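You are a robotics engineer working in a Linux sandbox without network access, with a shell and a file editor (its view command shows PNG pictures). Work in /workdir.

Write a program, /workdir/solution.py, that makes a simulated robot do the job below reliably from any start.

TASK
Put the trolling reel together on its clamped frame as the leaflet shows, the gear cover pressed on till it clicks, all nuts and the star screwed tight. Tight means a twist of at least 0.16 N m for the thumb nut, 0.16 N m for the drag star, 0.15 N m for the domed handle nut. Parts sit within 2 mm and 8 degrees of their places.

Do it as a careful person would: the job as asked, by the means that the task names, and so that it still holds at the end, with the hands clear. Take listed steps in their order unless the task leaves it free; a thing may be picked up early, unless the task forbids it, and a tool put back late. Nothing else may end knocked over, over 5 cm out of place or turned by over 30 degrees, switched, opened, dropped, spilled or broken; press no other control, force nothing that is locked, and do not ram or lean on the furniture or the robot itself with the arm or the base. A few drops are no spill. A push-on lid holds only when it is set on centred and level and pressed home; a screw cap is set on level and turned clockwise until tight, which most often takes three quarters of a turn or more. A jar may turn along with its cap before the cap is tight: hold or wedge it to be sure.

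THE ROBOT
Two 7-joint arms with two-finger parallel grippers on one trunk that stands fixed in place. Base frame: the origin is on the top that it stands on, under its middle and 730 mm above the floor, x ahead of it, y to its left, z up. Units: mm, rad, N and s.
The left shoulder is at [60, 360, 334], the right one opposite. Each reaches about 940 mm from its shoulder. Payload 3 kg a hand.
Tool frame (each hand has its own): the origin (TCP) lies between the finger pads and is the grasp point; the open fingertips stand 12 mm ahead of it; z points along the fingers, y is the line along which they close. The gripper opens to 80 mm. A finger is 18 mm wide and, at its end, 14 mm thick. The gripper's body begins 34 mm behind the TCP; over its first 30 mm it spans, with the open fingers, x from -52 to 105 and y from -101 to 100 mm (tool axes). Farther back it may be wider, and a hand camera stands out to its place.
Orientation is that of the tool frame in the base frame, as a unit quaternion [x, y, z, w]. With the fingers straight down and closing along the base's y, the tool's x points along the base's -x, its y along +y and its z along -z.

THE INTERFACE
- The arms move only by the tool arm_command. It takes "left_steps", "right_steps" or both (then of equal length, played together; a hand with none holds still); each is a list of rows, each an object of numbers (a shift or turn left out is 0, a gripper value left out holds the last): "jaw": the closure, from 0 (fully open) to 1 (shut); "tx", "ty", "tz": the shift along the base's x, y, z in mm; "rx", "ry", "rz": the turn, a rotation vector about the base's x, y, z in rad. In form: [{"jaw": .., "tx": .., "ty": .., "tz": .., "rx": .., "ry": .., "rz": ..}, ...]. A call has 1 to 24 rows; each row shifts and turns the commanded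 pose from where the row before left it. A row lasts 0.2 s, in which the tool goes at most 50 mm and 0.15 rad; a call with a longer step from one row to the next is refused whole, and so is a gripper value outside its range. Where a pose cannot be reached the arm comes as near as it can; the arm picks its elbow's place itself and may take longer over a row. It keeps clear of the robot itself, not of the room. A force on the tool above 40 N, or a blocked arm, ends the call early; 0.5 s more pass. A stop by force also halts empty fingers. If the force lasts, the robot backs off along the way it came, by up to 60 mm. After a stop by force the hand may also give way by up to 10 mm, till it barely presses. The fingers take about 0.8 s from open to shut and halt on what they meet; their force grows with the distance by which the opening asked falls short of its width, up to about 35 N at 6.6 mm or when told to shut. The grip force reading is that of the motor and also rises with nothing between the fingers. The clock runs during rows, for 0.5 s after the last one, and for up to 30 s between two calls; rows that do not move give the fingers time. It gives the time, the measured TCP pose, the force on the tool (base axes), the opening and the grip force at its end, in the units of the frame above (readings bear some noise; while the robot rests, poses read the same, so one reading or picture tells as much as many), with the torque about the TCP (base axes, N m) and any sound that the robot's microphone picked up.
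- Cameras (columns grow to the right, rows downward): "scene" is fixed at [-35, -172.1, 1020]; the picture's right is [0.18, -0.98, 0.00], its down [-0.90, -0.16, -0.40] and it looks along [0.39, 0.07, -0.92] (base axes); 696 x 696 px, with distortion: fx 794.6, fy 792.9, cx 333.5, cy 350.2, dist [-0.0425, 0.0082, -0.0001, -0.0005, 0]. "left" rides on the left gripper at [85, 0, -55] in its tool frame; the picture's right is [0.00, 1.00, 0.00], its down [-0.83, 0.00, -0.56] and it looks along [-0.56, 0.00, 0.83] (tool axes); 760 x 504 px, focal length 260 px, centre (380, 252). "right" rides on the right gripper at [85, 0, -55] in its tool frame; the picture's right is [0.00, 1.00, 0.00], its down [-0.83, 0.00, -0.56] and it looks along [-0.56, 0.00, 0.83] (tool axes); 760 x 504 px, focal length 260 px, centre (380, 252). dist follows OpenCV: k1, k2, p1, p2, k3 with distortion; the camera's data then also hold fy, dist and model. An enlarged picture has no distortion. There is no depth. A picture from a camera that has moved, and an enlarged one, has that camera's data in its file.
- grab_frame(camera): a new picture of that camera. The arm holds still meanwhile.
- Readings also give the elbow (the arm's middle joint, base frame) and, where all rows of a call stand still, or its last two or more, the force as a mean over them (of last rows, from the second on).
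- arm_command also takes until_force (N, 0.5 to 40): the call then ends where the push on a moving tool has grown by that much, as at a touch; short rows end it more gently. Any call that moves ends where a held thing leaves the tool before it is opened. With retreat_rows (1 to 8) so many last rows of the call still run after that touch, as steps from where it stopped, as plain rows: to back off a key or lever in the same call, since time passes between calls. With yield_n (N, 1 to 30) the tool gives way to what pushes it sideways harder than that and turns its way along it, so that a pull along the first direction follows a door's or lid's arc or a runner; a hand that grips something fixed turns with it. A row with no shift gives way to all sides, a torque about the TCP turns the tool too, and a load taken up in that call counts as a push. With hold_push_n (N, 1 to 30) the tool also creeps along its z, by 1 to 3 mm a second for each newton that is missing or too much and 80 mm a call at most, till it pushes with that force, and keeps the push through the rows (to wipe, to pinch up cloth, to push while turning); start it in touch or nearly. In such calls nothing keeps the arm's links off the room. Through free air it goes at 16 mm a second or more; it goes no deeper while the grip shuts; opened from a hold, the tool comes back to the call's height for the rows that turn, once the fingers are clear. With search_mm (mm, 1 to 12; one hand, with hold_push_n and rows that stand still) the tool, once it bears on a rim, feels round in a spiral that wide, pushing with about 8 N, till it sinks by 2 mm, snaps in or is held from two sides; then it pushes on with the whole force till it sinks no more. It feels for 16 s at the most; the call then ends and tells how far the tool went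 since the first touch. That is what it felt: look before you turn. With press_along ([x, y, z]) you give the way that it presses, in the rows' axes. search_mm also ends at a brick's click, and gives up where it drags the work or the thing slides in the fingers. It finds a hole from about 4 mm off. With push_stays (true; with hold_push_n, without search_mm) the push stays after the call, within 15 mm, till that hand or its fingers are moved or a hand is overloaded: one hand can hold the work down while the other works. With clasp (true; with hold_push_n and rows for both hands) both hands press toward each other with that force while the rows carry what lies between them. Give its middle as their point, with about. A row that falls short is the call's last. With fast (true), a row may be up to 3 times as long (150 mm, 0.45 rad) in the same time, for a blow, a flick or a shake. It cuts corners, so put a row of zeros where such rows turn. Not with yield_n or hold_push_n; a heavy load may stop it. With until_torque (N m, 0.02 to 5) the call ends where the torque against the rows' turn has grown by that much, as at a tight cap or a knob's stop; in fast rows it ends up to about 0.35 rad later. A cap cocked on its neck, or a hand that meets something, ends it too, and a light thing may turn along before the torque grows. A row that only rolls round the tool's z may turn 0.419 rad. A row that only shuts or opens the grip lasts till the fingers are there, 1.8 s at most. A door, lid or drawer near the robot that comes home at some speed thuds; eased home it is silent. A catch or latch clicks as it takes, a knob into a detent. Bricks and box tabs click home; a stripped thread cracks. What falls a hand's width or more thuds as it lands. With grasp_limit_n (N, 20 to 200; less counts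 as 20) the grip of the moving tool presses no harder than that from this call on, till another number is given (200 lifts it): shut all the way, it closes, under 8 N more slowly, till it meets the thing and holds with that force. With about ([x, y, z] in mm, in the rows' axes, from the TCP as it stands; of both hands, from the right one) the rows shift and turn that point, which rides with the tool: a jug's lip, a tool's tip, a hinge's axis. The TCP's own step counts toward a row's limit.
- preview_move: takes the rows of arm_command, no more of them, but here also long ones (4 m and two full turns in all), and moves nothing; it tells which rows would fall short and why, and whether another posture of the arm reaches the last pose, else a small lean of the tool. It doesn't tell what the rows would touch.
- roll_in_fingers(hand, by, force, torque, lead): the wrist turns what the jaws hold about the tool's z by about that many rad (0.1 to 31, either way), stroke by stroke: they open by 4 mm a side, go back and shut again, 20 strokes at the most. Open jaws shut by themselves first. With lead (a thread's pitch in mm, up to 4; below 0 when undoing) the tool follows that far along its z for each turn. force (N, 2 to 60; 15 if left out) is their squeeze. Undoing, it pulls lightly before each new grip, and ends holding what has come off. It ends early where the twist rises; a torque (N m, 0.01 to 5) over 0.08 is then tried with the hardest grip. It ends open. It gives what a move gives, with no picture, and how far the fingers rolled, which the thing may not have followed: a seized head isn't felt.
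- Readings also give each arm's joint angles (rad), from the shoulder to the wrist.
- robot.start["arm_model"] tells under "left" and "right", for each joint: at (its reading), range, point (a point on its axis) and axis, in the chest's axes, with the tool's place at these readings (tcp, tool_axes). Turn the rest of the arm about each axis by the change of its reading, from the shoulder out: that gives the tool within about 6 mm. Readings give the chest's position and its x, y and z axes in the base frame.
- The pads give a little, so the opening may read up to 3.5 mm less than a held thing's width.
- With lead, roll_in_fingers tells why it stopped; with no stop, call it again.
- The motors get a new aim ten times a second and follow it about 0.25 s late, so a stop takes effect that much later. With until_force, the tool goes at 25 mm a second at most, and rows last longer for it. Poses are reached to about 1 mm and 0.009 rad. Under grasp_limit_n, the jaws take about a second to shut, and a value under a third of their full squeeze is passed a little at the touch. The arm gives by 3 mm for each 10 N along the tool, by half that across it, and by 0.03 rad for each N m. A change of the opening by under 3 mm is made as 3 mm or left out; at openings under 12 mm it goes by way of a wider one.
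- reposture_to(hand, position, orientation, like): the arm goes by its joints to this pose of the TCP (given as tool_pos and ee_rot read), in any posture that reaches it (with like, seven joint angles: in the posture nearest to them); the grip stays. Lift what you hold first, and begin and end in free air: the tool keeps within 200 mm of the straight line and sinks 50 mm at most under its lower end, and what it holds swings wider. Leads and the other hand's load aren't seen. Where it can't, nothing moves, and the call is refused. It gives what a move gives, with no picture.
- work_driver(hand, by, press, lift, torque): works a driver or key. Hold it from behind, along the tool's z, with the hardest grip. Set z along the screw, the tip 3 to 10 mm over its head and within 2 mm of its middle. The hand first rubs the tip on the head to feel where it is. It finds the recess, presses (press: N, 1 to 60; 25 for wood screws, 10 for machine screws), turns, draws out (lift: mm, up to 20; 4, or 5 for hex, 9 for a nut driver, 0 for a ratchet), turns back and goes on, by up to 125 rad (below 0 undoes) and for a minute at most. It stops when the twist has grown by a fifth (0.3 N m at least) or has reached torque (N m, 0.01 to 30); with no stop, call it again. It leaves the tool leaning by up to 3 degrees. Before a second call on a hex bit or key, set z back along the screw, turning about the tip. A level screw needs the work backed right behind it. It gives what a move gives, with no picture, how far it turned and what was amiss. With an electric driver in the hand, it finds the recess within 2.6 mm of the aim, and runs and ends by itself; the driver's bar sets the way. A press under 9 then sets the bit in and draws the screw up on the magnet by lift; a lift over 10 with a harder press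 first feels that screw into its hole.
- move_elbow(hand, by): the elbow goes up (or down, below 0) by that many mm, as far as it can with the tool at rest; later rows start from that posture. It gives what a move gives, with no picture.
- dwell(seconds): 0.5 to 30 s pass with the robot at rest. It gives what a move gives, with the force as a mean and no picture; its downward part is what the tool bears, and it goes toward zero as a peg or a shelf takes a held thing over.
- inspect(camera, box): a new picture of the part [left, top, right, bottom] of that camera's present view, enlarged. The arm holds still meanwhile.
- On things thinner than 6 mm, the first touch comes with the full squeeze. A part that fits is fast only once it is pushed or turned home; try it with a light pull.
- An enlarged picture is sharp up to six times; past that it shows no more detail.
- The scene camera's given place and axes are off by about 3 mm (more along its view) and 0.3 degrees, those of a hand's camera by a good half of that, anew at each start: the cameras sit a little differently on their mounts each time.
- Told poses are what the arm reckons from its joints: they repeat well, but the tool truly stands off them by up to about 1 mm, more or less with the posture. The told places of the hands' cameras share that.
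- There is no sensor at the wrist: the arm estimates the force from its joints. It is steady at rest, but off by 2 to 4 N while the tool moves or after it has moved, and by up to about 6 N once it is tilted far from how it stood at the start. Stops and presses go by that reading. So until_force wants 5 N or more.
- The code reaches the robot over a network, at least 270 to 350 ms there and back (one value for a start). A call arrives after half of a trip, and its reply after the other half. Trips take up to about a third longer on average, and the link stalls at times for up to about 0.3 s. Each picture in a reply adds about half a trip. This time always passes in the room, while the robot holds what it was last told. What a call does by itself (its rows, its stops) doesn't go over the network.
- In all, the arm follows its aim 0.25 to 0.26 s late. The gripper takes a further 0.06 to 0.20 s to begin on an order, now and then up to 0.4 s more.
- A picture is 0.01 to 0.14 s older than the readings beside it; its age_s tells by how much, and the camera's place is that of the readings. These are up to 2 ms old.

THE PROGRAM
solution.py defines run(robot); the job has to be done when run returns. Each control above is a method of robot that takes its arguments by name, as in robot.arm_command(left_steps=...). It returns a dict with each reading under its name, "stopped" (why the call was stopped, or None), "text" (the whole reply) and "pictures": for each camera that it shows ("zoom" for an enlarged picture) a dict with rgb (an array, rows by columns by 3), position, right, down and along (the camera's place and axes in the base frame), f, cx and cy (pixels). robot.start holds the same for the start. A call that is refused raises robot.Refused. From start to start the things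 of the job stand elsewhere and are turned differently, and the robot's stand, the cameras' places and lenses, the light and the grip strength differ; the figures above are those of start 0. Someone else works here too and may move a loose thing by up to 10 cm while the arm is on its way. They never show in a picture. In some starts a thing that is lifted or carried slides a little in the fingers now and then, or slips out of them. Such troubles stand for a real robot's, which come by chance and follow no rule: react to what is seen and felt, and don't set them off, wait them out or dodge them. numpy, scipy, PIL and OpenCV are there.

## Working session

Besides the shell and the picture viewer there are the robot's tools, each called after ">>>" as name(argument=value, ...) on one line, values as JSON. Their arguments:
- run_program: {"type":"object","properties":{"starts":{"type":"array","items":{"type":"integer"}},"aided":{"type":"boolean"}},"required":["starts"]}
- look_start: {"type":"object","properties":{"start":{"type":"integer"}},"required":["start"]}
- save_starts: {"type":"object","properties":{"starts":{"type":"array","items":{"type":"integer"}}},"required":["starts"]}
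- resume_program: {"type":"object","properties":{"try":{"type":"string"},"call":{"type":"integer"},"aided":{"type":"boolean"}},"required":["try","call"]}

Start 0 reads:
clock: 0.0
left_tool_pos: [520.3, -37.5, 390.7]
left_ee_rot: [0.0, 1.0, 0.0, 0.0]
left_ft_force: [0.0, 0.0, 0.0]
left_torque: [0.0, 0.0, 0.0]
left_grip_width: 79.9
left_grip_force: 0.1
left_joint angles: [0.653, 0.152, 0.065, 1.724, -0.01, 1.267, 0.719]
left_elbow: [158.9, 277.1, 634.0]
right_tool_pos: [323.9, -474.5, 312.2]
right_ee_rot: [0.0, 1.0, 0.0, 0.0]
right_ft_force: [0.0, 0.0, 0.0]
right_torque: [0.0, 0.0, 0.0]
right_grip_width: 79.9
right_grip_force: 0.1
right_joint angles: [0.044, -0.927, -0.428, 2.838, -0.361, 1.208, -0.089]
right_elbow: [-146.2, -403.1, 583.8]
chest position: [-0.0, 0.0, 334.1]
chest axes: [[1.0, 0.0, 0.0], [0.0, 1.0, 0.0], [0.0, 0.0, 1.0]]
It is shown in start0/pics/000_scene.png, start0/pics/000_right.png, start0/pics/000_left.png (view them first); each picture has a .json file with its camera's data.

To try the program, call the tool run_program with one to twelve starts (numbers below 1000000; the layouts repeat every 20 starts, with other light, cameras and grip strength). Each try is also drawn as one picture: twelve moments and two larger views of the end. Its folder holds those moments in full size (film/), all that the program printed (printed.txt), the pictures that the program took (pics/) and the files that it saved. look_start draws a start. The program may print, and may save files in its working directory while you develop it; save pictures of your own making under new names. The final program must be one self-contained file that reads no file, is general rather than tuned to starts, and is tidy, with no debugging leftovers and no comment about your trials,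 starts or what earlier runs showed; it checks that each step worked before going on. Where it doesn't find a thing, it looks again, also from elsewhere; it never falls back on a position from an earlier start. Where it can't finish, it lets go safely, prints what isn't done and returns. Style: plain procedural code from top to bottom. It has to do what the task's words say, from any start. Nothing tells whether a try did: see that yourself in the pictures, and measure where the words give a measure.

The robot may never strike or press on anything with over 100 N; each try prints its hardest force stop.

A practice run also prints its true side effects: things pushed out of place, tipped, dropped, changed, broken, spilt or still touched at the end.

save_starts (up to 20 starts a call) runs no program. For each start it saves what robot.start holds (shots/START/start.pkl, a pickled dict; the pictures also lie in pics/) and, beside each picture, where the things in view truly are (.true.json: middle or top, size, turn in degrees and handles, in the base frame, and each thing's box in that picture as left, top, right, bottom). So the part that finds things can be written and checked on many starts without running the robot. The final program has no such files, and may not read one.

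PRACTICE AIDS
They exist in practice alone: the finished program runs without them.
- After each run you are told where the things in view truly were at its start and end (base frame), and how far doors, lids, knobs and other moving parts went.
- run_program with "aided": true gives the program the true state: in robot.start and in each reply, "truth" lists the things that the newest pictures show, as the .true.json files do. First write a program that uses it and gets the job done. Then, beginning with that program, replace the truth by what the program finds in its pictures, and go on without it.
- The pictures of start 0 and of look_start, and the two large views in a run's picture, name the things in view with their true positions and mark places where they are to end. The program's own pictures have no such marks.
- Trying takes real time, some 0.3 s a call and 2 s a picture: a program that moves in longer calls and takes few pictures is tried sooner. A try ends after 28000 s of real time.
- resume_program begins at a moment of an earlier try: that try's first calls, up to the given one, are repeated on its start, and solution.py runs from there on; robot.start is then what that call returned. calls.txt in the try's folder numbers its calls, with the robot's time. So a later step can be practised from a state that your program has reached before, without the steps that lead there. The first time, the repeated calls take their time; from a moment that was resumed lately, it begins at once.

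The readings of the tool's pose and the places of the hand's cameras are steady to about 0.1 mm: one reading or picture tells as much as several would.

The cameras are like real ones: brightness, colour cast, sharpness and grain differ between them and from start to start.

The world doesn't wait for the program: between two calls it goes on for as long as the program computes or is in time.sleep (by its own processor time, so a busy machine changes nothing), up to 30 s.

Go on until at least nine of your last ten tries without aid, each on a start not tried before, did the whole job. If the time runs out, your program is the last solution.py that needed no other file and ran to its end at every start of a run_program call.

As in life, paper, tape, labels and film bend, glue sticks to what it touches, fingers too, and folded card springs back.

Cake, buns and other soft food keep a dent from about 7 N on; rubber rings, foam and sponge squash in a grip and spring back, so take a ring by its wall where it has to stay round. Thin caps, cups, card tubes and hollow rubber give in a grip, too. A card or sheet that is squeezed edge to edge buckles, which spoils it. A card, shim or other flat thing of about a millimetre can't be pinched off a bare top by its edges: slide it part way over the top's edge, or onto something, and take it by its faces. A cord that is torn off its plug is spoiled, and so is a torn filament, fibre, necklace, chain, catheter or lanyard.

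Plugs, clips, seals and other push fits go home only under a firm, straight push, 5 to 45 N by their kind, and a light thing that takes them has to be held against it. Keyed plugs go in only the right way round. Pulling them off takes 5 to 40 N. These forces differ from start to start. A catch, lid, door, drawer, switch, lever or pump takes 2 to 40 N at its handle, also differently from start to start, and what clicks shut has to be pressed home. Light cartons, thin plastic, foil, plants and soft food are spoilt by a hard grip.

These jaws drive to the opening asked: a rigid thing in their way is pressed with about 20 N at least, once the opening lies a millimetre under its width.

```bash
cd /workdir; ls -laR . | head -50; for f in start0/pics/*.json; do echo $f; cat $f; echo; done; nproc; free -g; python3 -V
```

```text
.:
total 16
drwxr-xr-x  4 agent agent 4096 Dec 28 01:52 .
drwxr-xr-x 22 root  root  4096 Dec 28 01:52 ..
drwxr-xr-x  2 agent agent 4096 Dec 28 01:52 pics
drwxr-xr-x  3 agent agent 4096 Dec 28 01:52 start0

./pics:
total 8
drwxr-xr-x 2 agent agent 4096 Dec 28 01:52 .
drwxr-xr-x 4 agent agent 4096 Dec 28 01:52 ..

./start0:
total 12
drwxr-xr-x 3 agent agent 4096 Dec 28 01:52 .
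drwxr-xr-x 4 agent agent 4096 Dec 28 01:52 ..
drwxr-xr-x 2 agent agent 4096 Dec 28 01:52 pics

./start0/pics:
total 1932
drwxr-xr-x 2 agent agent   4096 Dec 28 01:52 .
drwxr-xr-x 3 agent agent   4096 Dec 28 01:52 ..
-rw-r--r-- 1 agent agent    193 Jan  1  1970 000_left.json
-rw-r--r-- 1 agent agent 527986 Jan  1  1970 000_left.png
-rw-r--r-- 1 agent agent    191 Jan  1  1970 000_right.json
-rw-r--r-- 1 agent agent 643232 Jan  1  1970 000_right.png
-rw-r--r-- 1 agent agent    277 Jan  1  1970 000_scene.json
-rw-r--r-- 1 agent agent 780197 Jan  1  1970 000_scene.png
start0/pics/000_left.json
{"position": [435.0, -37.3, 445.4], "right": [0.0009, 1.0, 0.0002], "down": [0.8266, -0.0009, 0.5628], "along": [0.5628, -0.0004, -0.8266], "f": 259.6, "cx": 380.0, "cy": 252.0, "age_s": 0.111}
start0/pics/000_right.json
{"position": [238.4, -473.5, 366.9], "right": [0.0012, 1.0, 0.0007], "down": [0.8266, -0.0015, 0.5628], "along": [0.5628, -0.0, -0.8266], "f": 259.6, "cx": 380.0, "cy": 252.0, "age_s": 0.112}
start0/pics/000_scene.json
{"position": [-35.0, -172.1, 1020.0], "right": [0.1755, -0.9845, 0.0], "down": [-0.9019, -0.1608, -0.4009], "along": [0.3947, 0.0704, -0.9161], "f": 794.6, "cx": 333.5, "cy": 350.2, "fy": 792.9, "dist": [-0.0425, 0.0082, -0.0001, -0.0005, 0], "model": "radial", "age_s": 0.127}
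2
               total        used        free      shared  buff/cache   available
Mem:               3           0           3           0           0           3
Swap:              0           0           0
Python 3.13.15
```

View /workdir/start0/pics/000_scene.png

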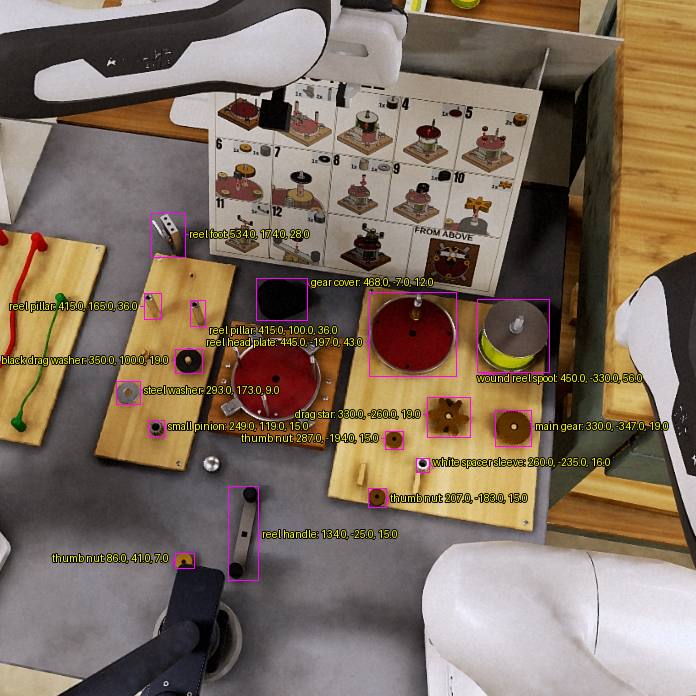

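View /workdir/start0/pics/000_right.png

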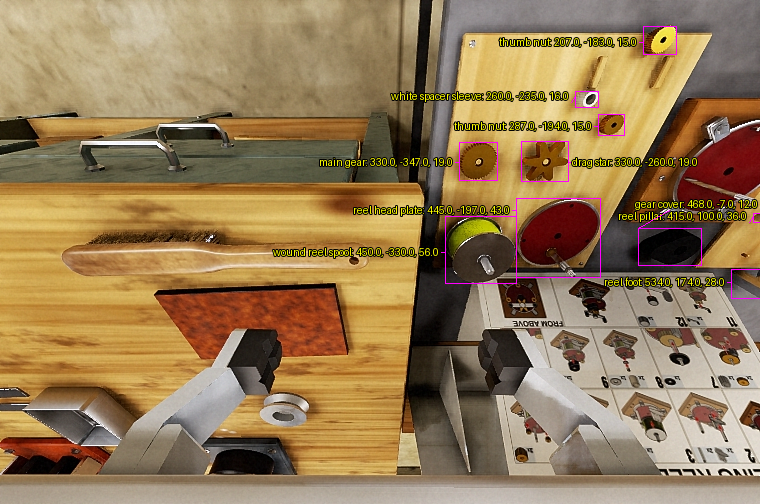

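View /workdir/start0/pics/000_left.png

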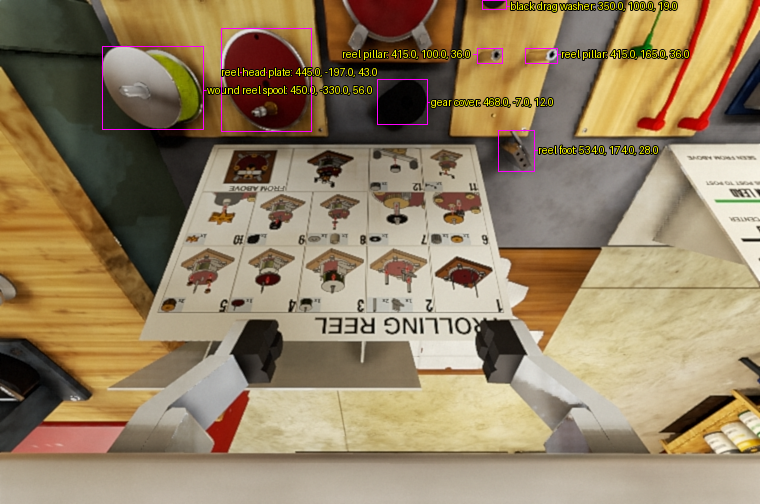

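>>> save_starts(starts=[0,1,2,3,4,5,6,7,8,9,10,11,12,13,14,15,16,17,18,19])

```text
shots/0: start.pkl, pics/000_scene.true.json, pics/000_right.true.json, pics/000_left.true.json
shots/1: start.pkl, pics/000_scene.true.json, pics/000_right.true.json, pics/000_left.true.json
shots/2: start.pkl, pics/000_scene.true.json, pics/000_right.true.json, pics/000_left.true.json
shots/3: start.pkl, pics/000_scene.true.json, pics/000_right.true.json, pics/000_left.true.json
shots/4: start.pkl, pics/000_scene.true.json, pics/000_right.true.json, pics/000_left.true.json
shots/5: start.pkl, pics/000_scene.true.json, pics/000_right.true.json, pics/000_left.true.json
shots/6: start.pkl, pics/000_scene.true.json, pics/000_right.true.json, pics/000_left.true.json
shots/7: start.pkl, pics/000_scene.true.json, pics/000_right.true.json, pics/000_left.true.json
shots/8: start.pkl, pics/000_scene.true.json, pics/000_right.true.json, pics/000_left.true.json
shots/9: start.pkl, pics/000_scene.true.json, pics/000_right.true.json, pics/000_left.true.json
shots/10: start.pkl, pics/000_scene.true.json, pics/000_right.true.json, pics/000_left.true.json
shots/11: start.pkl, pics/000_scene.true.json, pics/000_right.true.json, pics/000_left.true.json
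shots/12: start.pkl, pics/000_scene.true.json, pics/000_right.true.json, pics/000_left.true.json
shots/13: start.pkl, pics/000_scene.true.json, pics/000_right.true.json, pics/000_left.true.json
shots/14: start.pkl, pics/000_scene.true.json, pics/000_right.true.json, pics/000_left.true.json
shots/15: start.pkl, pics/000_scene.true.json, pics/000_right.true.json, pics/000_left.true.json
shots/16: start.pkl, pics/000_scene.true.json, pics/000_right.true.json, pics/000_left.true.json
shots/17: start.pkl, pics/000_scene.true.json, pics/000_right.true.json, pics/000_left.true.json
shots/18: start.pkl, pics/000_scene.true.json, pics/000_right.true.json, pics/000_left.true.json
shots/19: start.pkl, pics/000_scene.true.json, pics/000_right.true.json, pics/000_left.true.json
```

```bash
cd /workdir; ls -R shots | head -40; cat shots/0/pics/*scene.true.json; pip list 2>/dev/null
```

```text
shots:
0
1
10
11
12
13
14
15
16
17
18
19
2
3
4
5
6
7
8
9

shots/0:
pics
start.pkl

shots/0/pics:
000_left.json
000_left.png
000_left.true.json
000_right.json
000_right.png
000_right.true.json
000_scene.json
000_scene.png
000_scene.true.json

shots/1:
pics
start.pkl
{"time_s": 0.0, "things": [{"name": "reel pillar", "centre": [415.0, 100.0, 36.0], "size": [12.0, 12.0, 56.0], "yaw": -90.0, "tilt": 0, "foot_top_z": [8.0, 64.0], "box": [190, 300, 205, 326]}, {"name": "reel pillar", "centre": [415.0, 165.0, 36.0], "size": [12.0, 12.0, 56.0], "yaw": -90.0, "tilt": 0, "foot_top_z": [8.0, 64.0], "box": [144, 293, 161, 319]}, {"name": "reel foot", "centre": [534.0, 174.0, 28.0], "size": [68.0, 22.0, 56.0], "yaw": -138.0, "tilt": 0, "foot_top_z": [0.0, 56.0], "box": [151, 213, 185, 257]}, {"name": "wound reel spool", "centre": [450.0, -330.0, 56.0], "size": [86.0, 86.0, 92.0], "yaw": -90.0, "tilt": 0, "foot_top_z":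 [10.0, 102.0], "box": [477, 299, 549, 372]}, {"name": "reel head plate", "centre": [445.0, -197.0, 43.0], "size": [120.0, 120.0, 70.0], "yaw": -90.0, "tilt": 0, "foot_top_z": [8.0, 78.0], "box": [369, 292, 456, 376]}, {"name": "small pinion", "centre": [249.0, 119.0, 15.0], "size": [16.0, 16.0, 14.0], "yaw": 113.0, "tilt": 0, "foot_top_z": [8.0, 22.0], "box": [149, 420, 164, 436]}, {"name": "main gear", "centre": [330.0, -347.0, 19.0], "size": [43.0, 43.0, 10.0], "yaw": -90.0, "tilt": 0, "foot_top_z": [14.0, 24.0], "box": [495, 410, 531, 446]}, {"name": "black drag washer", "centre": [350.0, 100.0, 19.0], "size": [36.0, 36.0, 3.0], "yaw": -90.0, "tilt": 0, "foot_top_z": [17.0, 20.0], "box": [175, 349, 202, 373]}, {"name": "steel washer", "centre": [293.0, 173.0, 9.0], "size": [32.0, 32.0, 2.0], "yaw": -84.0, "tilt": 0, "foot_top_z": [8.0, 11.0], "box": [116, 381, 140, 404]}, {"name": "white spacer sleeve", "centre": [260.0, -235.0, 16.0], "size": [16.0, 16.0, 16.0], "yaw": 151.0, "tilt": 0, "foot_top_z": [8.0, 24.0], "box": [416, 458, 429, 472]}, {"name": "reel handle", "centre": [134.0, -25.0, 15.0], "size": [113.0, 17.0, 30.0], "yaw": -179.0, "tilt": 0, "foot_top_z": [0.0, 30.0], "box": [228, 486, 258, 580]}, {"name": "thumb nut", "centre": [207.0, -183.0, 15.0], "size": [22.0, 22.0, 14.0], "yaw": -35.0, "tilt": 0, "foot_top_z": [8.0, 22.0], "box": [368, 488, 386, 507]}, {"name": "thumb nut", "centre": [287.0, -194.0, 15.0], "size": [22.0, 22.0, 14.0], "yaw": 17.0, "tilt": 0, "foot_top_z": [8.0, 22.0], "box": [385, 431, 403, 449]}, {"name": "thumb nut", "centre": [86.0, 41.0, 7.0], "size": [22.0, 22.0, 14.0], "yaw": 12.0, "tilt": 0, "foot_top_z": [0.0, 14.0], "box": [175, 553, 194, 568]}, {"name": "gear cover", "centre": [468.0, -7.0, 12.0], "size": [55.0, 71.0, 24.0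], "yaw": 6.0, "tilt": 0, "foot_top_z": [0.0, 24.0], "box": [256, 278, 307, 320]}, {"name": "drag star", "centre": [330.0, -260.0, 19.0], "size": [56.0, 48.0, 10.0], "yaw": -90.0, "tilt": 0, "foot_top_z": [14.0, 24.0], "box": [427, 397, 470, 437]}]}
```

```bash
cd /workdir; python3 - <<'E'
import json,pickle
import numpy as np
d=pickle.load(open('shots/0/start.pkl','rb'))
for k,v in d.items():
    if k=='pictures':
        for c,p in v.items(): print(c,{a:(b if a!='rgb' else b.shape) for a,b in p.items()})
    else: print(k,v)
for s in range(20):
    print('---',s)
    seen={}
    for c in ['scene','left','right']:
        for t in json.load(open(f'shots/{s}/pics/000_{c}.true.json'))['things']:
            seen.setdefault((t['name'],tuple(t['centre'])),[t,[]])[1].append(c[0])
    if s<4:
      for k,(t,c) in sorted(seen.items()):
        print(t['name'],t['centre'],t['size'],t['yaw'],t['tilt'],t['foot_top_z'],''.join(c),[ (a,t[a]) for a in t if a not in('name','centre','size','yaw','tilt','foot_top_z','box')])
    print(len(seen))
E
python3 -c "
import cv2,scipy,PIL,numpy;print(cv2.__version__,scipy.__version__,PIL.__version__,numpy.__version__)"; python3 -c "import torch"; python3 -c "import sklearn"; python3 -c "import matplotlib"; which gcc g++ cc
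```

```text
stopped None
text clock: 0.0
left_tool_pos: [520.3, -37.5, 390.7]
left_ee_rot: [0.0, 1.0, 0.0, 0.0]
left_ft_force: [0.0, 0.0, 0.0]
left_torque: [0.0, 0.0, 0.0]
left_grip_width: 79.9
left_grip_force: 0.1
left_joint angles: [0.653, 0.152, 0.065, 1.724, -0.01, 1.267, 0.719]
left_elbow: [158.9, 277.1, 634.0]
right_tool_pos: [323.9, -474.5, 312.2]
right_ee_rot: [0.0, 1.0, 0.0, 0.0]
right_ft_force: [0.0, 0.0, 0.0]
right_torque: [0.0, 0.0, 0.0]
right_grip_width: 79.9
right_grip_force: 0.1
right_joint angles: [0.044, -0.927, -0.428, 2.838, -0.361, 1.208, -0.089]
right_elbow: [-146.2, -403.1, 583.8]
chest position: [-0.0, 0.0, 334.1]
chest axes: [[1.0, 0.0, 0.0], [0.0, 1.0, 0.0], [0.0, 0.0, 1.0]]
clock 0.0
left_tool_pos [520.3, -37.5, 390.7]
left_ee_rot [0.0, 1.0, 0.0, 0.0]
left_ft_force [0.0, 0.0, 0.0]
left_torque [0.0, 0.0, 0.0]
left_grip_width 79.9
left_grip_force 0.1
left_joint angles [0.653, 0.152, 0.065, 1.724, -0.01, 1.267, 0.719]
left_elbow [158.9, 277.1, 634.0]
right_tool_pos [323.9, -474.5, 312.2]
right_ee_rot [0.0, 1.0, 0.0, 0.0]
right_ft_force [0.0, 0.0, 0.0]
right_torque [0.0, 0.0, 0.0]
right_grip_width 79.9
right_grip_force 0.1
right_joint angles [0.044, -0.927, -0.428, 2.838, -0.361, 1.208, -0.089]
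right_elbow [-146.2, -403.1, 583.8]
chest position [-0.0, 0.0, 334.1]
chest axes [[1.0, 0.0, 0.0], [0.0, 1.0, 0.0], [0.0, 0.0, 1.0]]
scene {'position': array([ -35. , -172.1, 1020. ]), 'right': array([ 0.1755, -0.9845,  0.    ]), 'down': array([-0.9019, -0.1608, -0.4009]), 'along': array([ 0.3947,  0.0704, -0.9161]), 'f': 794.6, 'cx': 333.5, 'cy': 350.2, 'fy': 792.9, 'dist': array([-0.0425,  0.0082, -0.0001, -0.0005,  0.    ]), 'model': 'radial', 'age_s': 0.127, 'rgb': (696, 696, 3)}
right {'position': array([ 238.4, -473.5,  366.9]), 'right': array([1.2e-03, 1.0e+00, 7.0e-04]), 'down': array([ 0.8266, -0.0015,  0.5628]), 'along': array([ 0.5628, -0.    , -0.8266]), 'f': 259.6, 'cx': 380.0, 'cy': 252.0, 'age_s': 0.112, 'rgb': (504, 760, 3)}
left {'position': array([435. , -37.3, 445.4]), 'right': array([9.e-04, 1.e+00, 2.e-04]), 'down': array([ 0.8266, -0.0009,  0.5628]), 'along': array([ 5.628e-01, -4.000e-04, -8.266e-01]), 'f': 259.6, 'cx': 380.0, 'cy': 252.0, 'age_s': 0.111, 'rgb': (504, 760, 3)}
arm_model {'left': {'at': [0.65293, 0.15149, 0.06423, 1.72404, -0.01065, 1.26659, 0.7196], 'range': [[-2.86234, 2.86234], [-1.72788, 1.72788], [-2.86234, 2.86234], [0.10472, 3.03687], [-2.86234, 2.86234], [-0.57596, 3.12414], [-3.64774, 2.07694]], 'point': [[60.0, 360.0, 0.0], [60.0, 360.0, 0.0], [97.9, 331.0, 312.4], [159.3, 277.4, 300.0], [454.0, 20.3, 263.6], [454.0, 20.3, 263.6], [520.2, -37.7, 156.6]], 'axis': [[0.0, 0.0, -1.0], [0.6075, 0.7943, 0.0], [-0.1198, 0.0916, -0.9886], [0.6567, 0.7541, -0.0097], [-0.7176, 0.6287, 0.2997], [0.6591, 0.752, 0.0005], [-0.0002, -0.0005, 1.0]], 'slides': [False, False, False, False, False, False, False], 'tcp': [520.2, -37.6, 56.6], 'tool_axes': [[-1.0, 0.0001, -0.0002], [0.0001, 1.0, 0.0005], [0.0002, 0.0005, -1.0]]}, 'right': {'at':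 [0.04381, -0.92712, -0.42778, 2.83843, -0.36198, 1.20724, -0.08884], 'range': [[-2.86234, 2.86234], [-1.72788, 1.72788], [-2.86234, 2.86234], [0.10472, 3.03687], [-2.86234, 2.86234], [-0.57596, 3.12414], [-3.64774, 2.07694]], 'point': [[60.0, -360.0, 0.0], [60.0, -360.0, 0.0], [-192.5, -371.1, 189.7], [-146.0, -403.3, 249.7], [236.2, -466.8, 185.3], [236.2, -466.8, 185.3], [323.9, -474.6, 78.3]], 'axis': [[0.0, 0.0, 1.0], [-0.0438, 0.999, 0.0], [-0.7991, -0.0351, 0.6002], [0.2089, 0.9199, 0.3319], [0.931, -0.0832, -0.3554], [0.0893, 0.996, 0.0009], [0.0002, 0.0008, -1.0]], 'slides': [False, False, False, False, False, False, False], 'tcp': [323.9, -474.5, -21.7], 'tool_axes': [[-1.0, 0.0006, -0.0002], [0.0006, 1.0, 0.0008], [0.0002, 0.0008, -1.0]]}}
--- 0
black drag washer [350.0, 100.0, 19.0] [36.0, 36.0, 3.0] -90.0 0 [17.0, 20.0] slr []
drag star [330.0, -260.0, 19.0] [56.0, 48.0, 10.0] -90.0 0 [14.0, 24.0] slr []
gear cover [468.0, -7.0, 12.0] [55.0, 71.0, 24.0] 6.0 0 [0.0, 24.0] slr []
main gear [330.0, -347.0, 19.0] [43.0, 43.0, 10.0] -90.0 0 [14.0, 24.0] slr []
reel foot [534.0, 174.0, 28.0] [68.0, 22.0, 56.0] -138.0 0 [0.0, 56.0] slr []
reel handle [134.0, -25.0, 15.0] [113.0, 17.0, 30.0] -179.0 0 [0.0, 30.0] slr []
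reel head plate [445.0, -197.0, 43.0] [120.0, 120.0, 70.0] -90.0 0 [8.0, 78.0] slr []
reel pillar [415.0, 100.0, 36.0] [12.0, 12.0, 56.0] -90.0 0 [8.0, 64.0] slr []
reel pillar [415.0, 165.0, 36.0] [12.0, 12.0, 56.0] -90.0 0 [8.0, 64.0] slr []
small pinion [249.0, 119.0, 15.0] [16.0, 16.0, 14.0] 113.0 0 [8.0, 22.0] slr []
steel washer [293.0, 173.0, 9.0] [32.0, 32.0, 2.0] -84.0 0 [8.0, 11.0] slr []
thumb nut [86.0, 41.0, 7.0] [22.0, 22.0, 14.0] 12.0 0 [0.0, 14.0] slr []
thumb nut [207.0, -183.0, 15.0] [22.0, 22.0, 14.0] -35.0 0 [8.0, 22.0] slr []
thumb nut [287.0, -194.0, 15.0] [22.0, 22.0, 14.0] 17.0 0 [8.0, 22.0] slr []
white spacer sleeve [260.0, -235.0, 16.0] [16.0, 16.0, 16.0] 151.0 0 [8.0, 24.0] slr []
wound reel spool [450.0, -330.0, 56.0] [86.0, 86.0, 92.0] -90.0 0 [10.0, 102.0] slr []
16
--- 1
black drag washer [350.0, 100.0, 19.0] [36.0, 36.0, 3.0] -90.0 0 [17.0, 20.0] slr []
drag star [330.0, -260.0, 19.0] [56.0, 48.0, 10.0] -90.0 0 [14.0, 24.0] slr []
gear cover [119.0, -97.0, 12.0] [55.0, 71.0, 24.0] 79.0 0 [0.0, 24.0] slr []
main gear [330.0, -347.0, 19.0] [43.0, 43.0, 10.0] -90.0 0 [14.0, 24.0] slr []
reel foot [482.0, 148.0, 36.0] [68.0, 22.0, 56.0] -49.0 0 [8.0, 64.0] slr []
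reel handle [239.0, -47.0, 15.0] [113.0, 17.0, 30.0] -88.0 0 [0.0, 30.0] slr []
reel head plate [440.0, -186.0, 43.0] [120.0, 120.0, 70.0] -83.0 0 [8.0, 78.0] slr []
reel pillar [415.0, 100.0, 36.0] [12.0, 12.0, 56.0] -90.0 0 [8.0, 64.0] slr []
reel pillar [415.0, 165.0, 36.0] [12.0, 12.0, 56.0] -90.0 0 [8.0, 64.0] slr []
small pinion [489.0, 227.0, 7.0] [16.0, 16.0, 14.0] 89.0 0 [0.0, 14.0] slr []
steel washer [374.0, 161.0, 9.0] [32.0, 32.0, 2.0] -89.0 0 [8.0, 11.0] slr []
thumb nut [170.0, 59.0, 7.0] [22.0, 22.0, 14.0] -86.0 0 [0.0, 14.0] slr []
thumb nut [207.0, 240.0, 7.0] [22.0, 22.0, 14.0] -47.0 0 [0.0, 14.0] slr []
thumb nut [256.0, 151.0, 15.0] [22.0, 22.0, 14.0] -130.0 0 [8.0, 22.0] slr []
white spacer sleeve [275.0, -269.0, 16.0] [16.0, 16.0, 16.0] 80.0 0 [8.0, 24.0] slr []
wound reel spool [450.0, -330.0, 56.0] [86.0, 86.0, 92.0] -90.0 0 [10.0, 102.0] slr []
16
--- 2
black drag washer [350.0, 100.0, 19.0] [36.0, 36.0, 3.0] -90.0 0 [17.0, 20.0] slr []
drag star [330.0, -260.0, 19.0] [56.0, 48.0, 10.0] -90.0 0 [14.0, 24.0] slr []
gear cover [334.0, -171.0, 20.0] [55.0, 71.0, 24.0] -88.0 0 [8.0, 32.0] slr []
main gear [330.0, -347.0, 19.0] [43.0, 43.0, 10.0] -90.0 0 [14.0, 24.0] slr []
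reel foot [213.0, 118.0, 36.0] [68.0, 22.0, 56.0] 167.0 0 [8.0, 64.0] slr []
reel handle [281.0, -203.0, 17.0] [113.0, 17.0, 30.0] -97.0 87 [7.0, 26.0] slr []
reel head plate [448.0, -185.0, 43.0] [120.0, 120.0, 70.0] -90.0 0 [8.0, 78.0] slr []
reel pillar [415.0, 100.0, 36.0] [12.0, 12.0, 56.0] -90.0 0 [8.0, 64.0] slr []
reel pillar [415.0, 165.0, 36.0] [12.0, 12.0, 56.0] -90.0 0 [8.0, 64.0] slr []
small pinion [456.0, 24.0, 7.0] [16.0, 16.0, 14.0] -166.0 0 [0.0, 14.0] slr []
steel washer [283.0, 106.0, 9.0] [32.0, 32.0, 2.0] -86.0 0 [8.0, 11.0] slr []
thumb nut [179.0, -107.0, 7.0] [22.0, 22.0, 14.0] 119.0 0 [0.0, 14.0] slr []
thumb nut [454.0, -45.0, 7.0] [22.0, 22.0, 14.0] -173.0 0 [0.0, 14.0] slr []
thumb nut [493.0, -89.0, 7.0] [22.0, 22.0, 14.0] 25.0 0 [0.0, 14.0] slr []
white spacer sleeve [248.0, -313.0, 16.0] [16.0, 16.0, 16.0] -50.0 0 [8.0, 24.0] slr []
wound reel spool [450.0, -330.0, 56.0] [86.0, 86.0, 92.0] -90.0 0 [10.0, 102.0] slr []
16
--- 3
black drag washer [350.0, -100.0, 19.0] [36.0, 36.0, 3.0] -90.0 0 [17.0, 20.0] slr []
drag star [330.0, -460.0, 19.0] [56.0, 48.0, 10.0] -90.0 0 [14.0, 24.0] slr []
gear cover [222.0, -196.0, 12.0] [55.0, 71.0, 24.0] 18.0 0 [0.0, 24.0] slr []
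main gear [330.0, -547.0, 19.0] [43.0, 43.0, 10.0] -90.0 0 [14.0, 24.0] slr []
reel foot [446.0, -204.0, 28.0] [68.0, 22.0, 56.0] 155.0 0 [0.0, 56.0] slr []
reel handle [225.0, -484.0, 23.0] [113.0, 17.0, 30.0] -149.0 0 [8.0, 38.0] slr []
reel head plate [446.0, -383.0, 43.0] [120.0, 120.0, 70.0] -93.0 0 [8.0, 78.0] slr []
reel pillar [415.0, -100.0, 36.0] [12.0, 12.0, 56.0] -90.0 0 [8.0, 64.0] slr []
reel pillar [415.0, -35.0, 36.0] [12.0, 12.0, 56.0] -90.0 0 [8.0, 64.0] slr []
small pinion [150.0, -213.0, 7.0] [16.0, 16.0, 14.0] -149.0 0 [0.0, 14.0] slr []
steel washer [278.0, -33.0, 9.0] [32.0, 32.0, 2.0] -88.0 0 [8.0, 11.0] slr []
thumb nut [129.0, -74.0, 7.0] [22.0, 22.0, 14.0] -3.0 0 [0.0, 14.0] slr []
thumb nut [442.0, 29.0, 7.0] [22.0, 22.0, 14.0] 178.0 0 [0.0, 14.0] slr []
thumb nut [512.0, -13.0, 15.0] [22.0, 22.0, 14.0] 83.0 0 [8.0, 22.0] slr []
white spacer sleeve [205.0, -551.0, 16.0] [16.0, 16.0, 16.0] 50.0 0 [8.0, 24.0] slr []
wound reel spool [426.0, -558.0, 54.0] [86.0, 86.0, 92.0] 60.0 0 [8.0, 100.0] slr []
16
--- 4
16
--- 5
16
--- 6
16
--- 7
16
--- 8
16
--- 9
16
--- 10
16
--- 11
16
--- 12
16
--- 13
16
--- 14
16
--- 15
16
--- 16
16
--- 17
16
--- 18
16
--- 19
16
4.12.0 1.16.1 12.3.0 2.3.5Traceback (most recent call last):
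  File "<string>", line 1, in <module>
    import torch
ModuleNotFoundError: No module named 'torch'
Traceback (most recent call last):
  File "<string>", line 1, in <module>
    import sklearn
ModuleNotFoundError: No module named 'sklearn'
Traceback (most recent call last):
  File "<string>", line 1, in <module>
    import matplotlib
ModuleNotFoundError: No module named 'matplotlib'
which: no gcc in (/usr/local/sbin:/usr/local/bin:/usr/sbin:/usr/bin:/sbin:/bin)
which: no g++ in (/usr/local/sbin:/usr/local/bin:/usr/sbin:/usr/bin:/sbin:/bin)
which: no cc in (/usr/local/sbin:/usr/local/bin:/usr/sbin:/usr/bin:/sbin:/bin)
```

```bash
cd /workdir; mkdir -p v; python3 - <<'E'
import cv2,numpy as np
for k in range(5):
    ims=[cv2.imread(f'shots/{s}/pics/000_scene.png') for s in range(4*k,4*k+4)]
    cv2.imwrite(f'v/sc{k}.png',np.vstack([np.hstack(ims[:2]),np.hstack(ims[2:])]))
E
```

```text
(no output)
```

View /workdir/v/sc0.png

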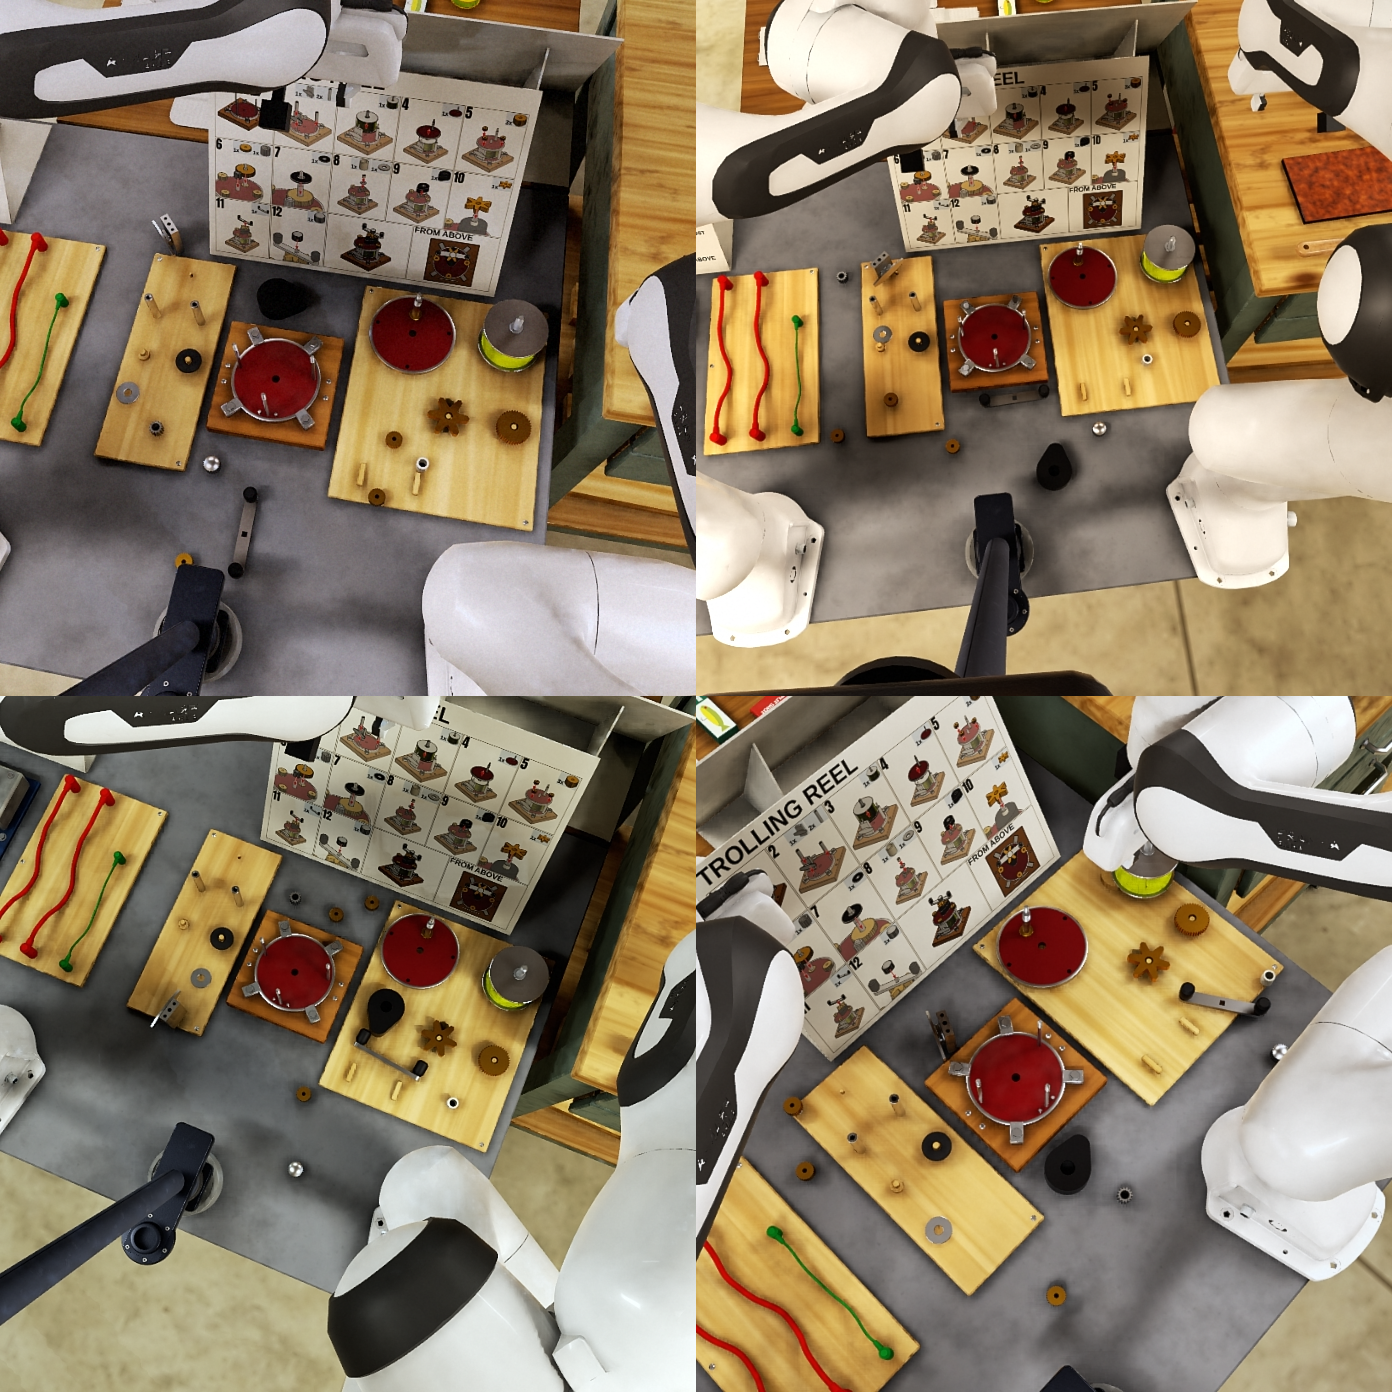

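```bash
cd /workdir; python3 - <<'E'
import json,pickle
import numpy as np
from collections import defaultdict
T=defaultdict(list)
for s in range(20):
    seen={}
    for c in ['scene','left','right']:
        for t in json.load(open(f'shots/{s}/pics/000_{c}.true.json'))['things']:
            seen.setdefault((t['name'],tuple(t['centre'])),[t,[]])[1].append(c[0])
    for k,(t,c) in sorted(seen.items()):
        T[t['name']].append((s,t['centre'],t['yaw'],t['tilt'],t['foot_top_z'],''.join(c)))
    d=pickle.load(open(f'shots/{s}/start.pkl','rb'))
    print(s,d['left_tool_pos'],d['right_tool_pos'],d['pictures']['scene']['position'],d['pictures']['scene']['f'],d['chest position'],d['arm_model']['left']['point'][0],d['arm_model']['right']['point'][0])
for n in T:
    print(n)
    print('  '+' | '.join(f"{s}:{int(c[0])},{int(c[1])},{int(c[2])} y{int(y)}"+(f" T{t}" if t else "")+("" if 's' in v else " "+v) for s,c,y,t,ft,v in T[n]))
E
```

```text
0 [520.3, -37.5, 390.7] [323.9, -474.5, 312.2] [ -35.  -172.1 1020. ] 794.6 [-0.0, 0.0, 334.1] [60.0, 360.0, 0.0] [60.0, -360.0, 0.0]
1 [483.2, 40.4, 381.2] [521.5, -463.6, 331.8] [ -75.6  -31.8 1070. ] 682.1 [-0.1, 0.1, 334.1] [60.0, 360.0, 0.0] [60.0, -360.0, 0.0]
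2 [534.0, -13.6, 388.5] [389.1, -547.5, 294.0] [  79.  -195.1 1069.4] 721.7 [-0.0, 0.0, 333.9] [60.0, 360.0, 0.0] [60.0, -360.0, 0.0]
3 [484.9, -5.3, 349.0] [357.8, -454.6, 294.4] [  89.1    9.3 1017.6] 864.8 [-0.0, 0.0, 334.0] [60.0, 360.0, 0.0] [60.0, -360.0, 0.0]
4 [482.4, 52.2, 372.9] [404.2, -377.6, 371.9] [  73.2  -67.2 1021.4] 800.4 [-0.0, 0.1, 334.0] [60.0, 360.0, 0.0] [60.0, -360.0, 0.0]
5 [599.3, 33.0, 386.1] [459.3, -470.5, 301.8] [  79.3 -132.8 1086.8] 599.4 [0.1, -0.0, 333.9] [60.0, 360.0, 0.0] [60.0, -360.0, 0.0]
6 [563.7, -59.2, 324.9] [68.7, -779.5, 325.0] [ 55.1 122.6 973.8] 758.8 [0.0, -0.0, 333.9] [60.0, 360.0, 0.0] [60.0, -360.0, 0.0]
7 [570.6, -24.5, 295.2] [386.3, -484.1, 388.1] [ -45.5 -130.1 1106.9] 682.3 [0.0, -0.2, 334.0] [60.0, 360.0, 0.0] [60.0, -360.0, 0.0]
8 [522.6, -38.7, 332.6] [502.2, -443.0, 341.9] [  79.2 -104.9 1125. ] 710.8 [0.1, 0.1, 334.0] [60.0, 360.0, 0.0] [60.0, -360.0, 0.0]
9 [484.2, -33.5, 366.3] [436.3, -373.9, 292.1] [   2.9 -105.7  985.7] 816.8 [0.0, -0.0, 334.0] [60.0, 360.0, 0.0] [60.0, -360.0, 0.0]
10 [484.9, -7.5, 294.1] [334.8, -446.9, 365.4] [ -262.1 -1416.    837.1] 811.3 [-0.1, 0.0, 333.9] [60.0, 360.0, 0.0] [60.0, -360.0, 0.0]
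11 [636.3, 39.4, 296.3] [394.6, -396.5, 384.4] [ -64.6  -49.7 1055.2] 793.4 [0.0, -0.2, 334.0] [60.0, 360.0, 0.0] [60.0, -360.0, 0.0]
12 [484.8, 1.4, 301.3] [469.0, -416.6, 389.3] [  96.  -192.4 1049.6] 892.7 [-0.1, 0.1, 333.9] [60.0, 360.0, 0.0] [60.0, -360.0, 0.0]
13 [485.1, -11.4, 314.8] [330.5, -450.0, 359.3] [  74.4 -285.8 1065.7] 799.2 [-0.1, -0.0, 333.8] [60.0, 360.0, 0.0] [60.0, -360.0, 0.0]
14 [557.9, 45.5, 324.0] [447.6, -448.2, 377.2] [ -18.8   63.3 1069. ] 714.8 [-0.0, -0.1, 334.0] [60.0, 360.0, 0.0] [60.0, -360.0, 0.0]
15 [595.1, -30.8, 348.9] [409.0, -435.0, 362.2] [  92.    42.5 1022.1] 706.6 [-0.0, -0.0, 334.0] [60.0, 360.0, 0.0] [60.0, -360.0, 0.0]
16 [557.6, 49.2, 332.0] [384.0, -431.9, 392.5] [  38.5 -858.8  411.6] 880.4 [-0.1, 0.0, 334.1] [60.0, 360.0, 0.0] [60.0, -360.0, 0.0]
17 [594.3, 51.1, 331.1] [416.8, -466.0, 361.2] [ -56.8  -54.9 1069.4] 799.4 [0.1, 0.0, 334.0] [60.0, 360.0, 0.0] [60.0, -360.0, 0.0]
18 [597.7, -20.3, 341.8] [486.9, -425.4, 372.8] [ -52.4  -98.6 1420. ] 915.8 [0.2, 0.1, 334.1] [60.0, 360.0, 0.0] [60.0, -360.0, 0.0]
19 [555.9, 64.4, 339.6] [541.1, -409.0, 338.6] [  18.5   50.8 1065.2] 645.9 [0.0, 0.0, 334.1] [60.0, 360.0, 0.0] [60.0, -360.0, 0.0]
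black drag washer
  0:350,100,19 y-90 | 1:350,100,19 y-90 | 2:350,100,19 y-90 | 3:350,-100,19 y-90 | 4:350,100,19 y-90 | 5:350,100,19 y-90 | 6:350,-300,19 y-90 | 7:350,100,19 y-90 | 8:350,100,19 y-90 | 9:350,100,19 y-90 | 10:350,-300,19 y-90 | 11:350,100,19 y-90 | 12:350,100,19 y-90 | 13:350,-100,19 y-90 | 14:350,100,19 y-90 | 15:350,100,19 y-90 | 16:350,100,19 y-90 | 17:350,100,19 y-90 | 18:350,100,19 y-90 | 19:350,100,19 y-90
drag star
  0:330,-260,19 y-90 | 1:330,-260,19 y-90 | 2:330,-260,19 y-90 | 3:330,-460,19 y-90 | 4:330,-260,19 y-90 | 5:330,-260,19 y-90 | 6:330,-660,19 y-90 | 7:330,-260,19 y-90 | 8:330,-260,19 y-90 | 9:330,-260,19 y-90 | 10:331,-659,19 y-90 | 11:330,-260,19 y-93 | 12:330,-260,19 y-90 | 13:330,-460,19 y-90 | 14:330,-260,19 y-90 | 15:330,-260,19 y-90 | 16:330,-260,19 y-90 | 17:330,-260,19 y-90 | 18:330,-260,19 y-90 | 19:330,-260,19 y-90
gear cover
  0:468,-7,12 y6 | 1:119,-97,12 y79 | 2:334,-171,20 y-88 | 3:222,-196,12 y18 | 4:325,-142,20 y77 | 5:185,-199,17 y169 T11 | 6:107,-528,12 y82 | 7:309,-134,20 y-133 | 8:332,-165,20 y-90 | 9:162,-46,12 y-69 | 10:98,-645,12 y140 | 11:108,-27,12 y-109 | 12:54,-169,12 y-143 | 13:334,-350,20 y-14 | 14:312,-147,20 y96 | 15:176,-8,12 y114 | 16:167,13,12 y-17 | 17:71,-202,12 y90 | 18:467,-50,12 y-84 | 19:121,-55,12 y37
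main gear
  0:330,-347,19 y-90 | 1:330,-347,19 y-90 | 2:330,-347,19 y-90 | 3:330,-547,19 y-90 | 4:330,-347,19 y-90 | 5:330,-347,19 y-90 | 6:330,-747,19 y-90 | 7:330,-347,19 y-90 | 8:330,-347,19 y-90 | 9:330,-347,19 y-90 | 10:330,-747,19 y-90 | 11:330,-347,19 y-90 | 12:330,-347,19 y-90 | 13:330,-547,19 y-90 | 14:330,-347,19 y-90 | 15:330,-347,19 y-90 | 16:330,-347,19 y-90 | 17:330,-347,19 y-90 | 18:330,-347,19 y-90 | 19:330,-347,19 y-90
reel foot
  0:534,174,28 y-138 | 1:482,148,36 y-49 | 2:213,118,36 y167 | 3:446,-204,28 y155 | 4:496,223,28 y19 | 5:345,214,28 y-178 | 6:196,-369,28 y-169 | 7:207,-10,28 y140 | 8:467,47,28 y-111 | 9:476,-88,28 y-26 | 10:480,-459,28 y79 | 11:484,237,11 y11 T90 | 12:447,228,28 y-47 | 13:140,-41,28 y137 | 14:258,141,36 y32 | 15:236,-105,28 y-6 | 16:280,143,36 y-96 | 17:406,233,28 y8 | 18:382,252,28 y-11 | 19:445,193,36 y-92
reel handle
  0:134,-25,15 y-179 | 1:239,-47,15 y-88 | 2:281,-203,17 y-97 T87 | 3:225,-484,23 y-149 | 4:230,4,15 y86 | 5:170,63,15 y-105 | 6:232,-769,23 y134 | 7:162,-115,15 y115 | 8:218,-140,23 y-170 | 9:228,-157,31 y-102 | 10:282,-600,17 y82 T87 | 11:152,-107,15 y5 | 12:153,-106,15 y76 | 13:188,-483,22 y-173 T7 | 14:153,-83,15 y154 | 15:311,-198,23 y-177 | 16:219,-246,23 y-25 | 17:178,63,15 y-26 | 18:220,-107,23 y-57 T10 | 19:137,-193,15 y48
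reel head plate
  0:445,-197,43 y-90 | 1:440,-186,43 y-83 | 2:448,-185,43 y-90 | 3:446,-383,43 y-93 | 4:449,-187,43 y-88 | 5:448,-201,43 y-91 | 6:444,-564,43 y-87 | 7:444,-181,43 y-87 | 8:445,-193,43 y-90 | 9:445,-193,43 y-90 | 10:449,-595,43 y-91 | 11:438,-212,43 y-93 | 12:447,-205,43 y-93 | 13:445,-393,43 y-90 | 14:448,-208,43 y-87 | 15:445,-193,43 y-90 | 16:437,-210,43 y-90 | 17:440,-224,43 y-93 | 18:437,-191,43 y-90 | 19:451,-186,43 y-91
reel pillar
  0:415,100,36 y-90 | 0:415,165,36 y-90 | 1:415,100,36 y-90 | 1:415,165,36 y-90 | 2:415,100,36 y-90 | 2:415,165,36 y-90 | 3:415,-100,36 y-90 | 3:415,-35,36 y-90 | 4:415,100,36 y-90 | 4:415,165,36 y-90 | 5:415,100,36 y-90 | 5:415,165,36 y-90 | 6:415,-300,36 y-90 | 6:415,-235,36 y-90 | 7:415,100,36 y-90 | 7:415,165,36 y-90 | 8:415,100,36 y-90 | 8:415,165,36 y-90 | 9:415,100,36 y-90 | 9:415,165,36 y-90 | 10:415,-300,36 y-90 | 10:415,-235,36 y-90 | 11:415,100,36 y-90 | 11:415,165,36 y-90 | 12:415,100,36 y-90 | 12:415,165,36 y-90 | 13:415,-100,36 y-90 | 13:415,-35,36 y-90 | 14:415,100,36 y-90 | 14:415,165,36 y-90 | 15:415,100,36 y-90 | 15:415,165,36 y-90 | 16:415,100,36 y-90 | 16:415,165,36 y-90 | 17:415,100,36 y-90 | 17:415,165,36 y-90 | 18:415,100,36 y-90 | 18:415,165,36 y-90 | 19:415,100,36 y-90 | 19:415,165,36 y-90
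small pinion
  0:249,119,15 y113 | 1:489,227,7 y89 | 2:456,24,7 y-166 | 3:150,-213,7 y-149 | 4:472,74,15 y-116 | 5:187,-76,7 y-105 | 6:233,-492,7 y178 | 7:194,200,7 y133 | 8:403,226,7 y-6 | 9:322,226,7 y22 | 10:266,-211,15 y-151 | 11:473,147,15 y66 | 12:483,-39,7 y130 | 13:200,-283,7 y0 | 14:371,249,7 y-39 | 15:226,246,7 y20 | 16:316,212,7 y22 | 17:599,161,7 y152 | 18:97,36,7 y65 | 19:42,106,7 y-151
steel washer
  0:293,173,9 y-84 | 1:374,161,9 y-89 | 2:283,106,9 y-86 | 3:278,-33,9 y-88 | 4:244,103,9 y-90 | 5:350,165,18 y-90 | 6:262,-238,9 y-96 | 7:248,141,9 y-56 | 8:293,138,9 y-115 | 9:350,165,18 y-90 | 10:287,-260,9 y-117 | 11:288,153,9 y-53 | 12:287,133,9 y-114 | 13:268,-88,9 y-70 | 14:326,174,9 y-88 | 15:276,159,9 y-76 | 16:350,165,18 y-90 | 17:350,165,18 y-90 | 18:289,137,9 y-118 | 19:326,170,9 y-100
thumb nut
  0:86,41,7 y12 | 0:207,-183,15 y-35 | 0:287,-194,15 y17 | 1:170,59,7 y-86 | 1:207,240,7 y-47 | 1:256,151,15 y-130 | 2:179,-107,7 y119 | 2:454,-45,7 y-173 | 2:493,-89,7 y25 | 3:129,-74,7 y-3 | 3:442,29,7 y178 | 3:512,-13,15 y83 | 4:110,-37,7 y-87 | 4:240,-107,7 y-99 | 4:288,161,15 y179 | 5:195,-35,7 y-79 | 5:261,132,15 y64 | 5:479,111,15 y99 | 6:238,-299,15 y-28 | 6:459,-259,15 y-43 | 6:496,-166,7 y-173 | 7:77,171,7 y-178 | 7:137,30,7 y-106 | 7:145,144,7 y-38 | 8:114,-196,7 y-135 | 8:220,4,7 y-24 | 8:456,-82,7 y-7 | 9:118,-127,7 y32 | 9:379,251,11 y-1 T90 | 9:492,11,7 y159 | 10:130,-482,7 y142 | 10:176,-448,7 y-106 | 11:66,110,7 y-153 | 11:262,228,7 y-29 | 11:464,98,15 y93 | 12:101,137,7 y10 | 12:371,228,7 y-100 | 12:562,178,7 y-44 | 13:483,-162,7 y142 | 13:502,26,7 y117 | 13:558,0,7 y49 | 14:191,36,7 y165 | 14:275,-224,15 y101 | 14:472,50,7 y23 | 15:98,38,7 y137 | 15:260,-151,15 y166 | 15:274,75,15 y47 | 16:293,272,15 y159 | 16:460,-64,7 y64 | 17:165,-51,7 y107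 | 17:305,-180,15 y-15 | 17:514,236,7 y13 | 18:153,186,7 y175 | 18:205,-4,7 y32 | 18:479,21,7 y-129 | 19:172,56,7 y-124 | 19:258,125,15 y9 | 19:469,121,15 y159
white spacer sleeve
  0:260,-235,16 y151 | 1:275,-269,16 y80 | 2:248,-313,16 y-50 | 3:205,-551,16 y50 | 4:343,-202,16 y174 | 5:100,-58,8 y-168 | 6:149,-638,8 y-161 | 7:99,-194,8 y36 | 8:116,-65,8 y-30 | 9:319,-190,16 y-12 | 10:269,-692,16 y-157 | 11:221,-8,8 y28 | 12:344,-148,16 y-1 | 13:414,-548,16 y1 | 14:118,-217,8 y79 | 15:242,-331,16 y79 | 16:348,-115,15 y-178 T15 | 17:264,-293,16 y-179 | 18:202,-197,16 y-29 | 19:176,-288,7 y-87 T90
wound reel spool
  0:450,-330,56 y-90 | 1:450,-330,56 y-90 | 2:450,-330,56 y-90 | 3:426,-558,54 y60 | 4:450,-330,56 y-90 | 5:463,-356,54 y14 | 6:450,-730,56 y-90 | 7:450,-330,56 y-90 | 8:450,-330,56 y-90 | 9:450,-330,56 y-90 | 10:450,-730,56 y-90 | 11:435,-357,54 y-93 | 12:427,-355,54 y-142 | 13:223,-393,54 y77 | 14:450,-330,56 y-90 | 15:450,-330,56 y-90 | 16:450,-330,56 y-90 | 17:459,-45,45 y-178 T16 | 18:419,-317,54 y-89 | 19:237,-114,51 y173 T11
domed handle nut
  10:234,-745,17 y-92 | 16:216,-95,9 y-57
```

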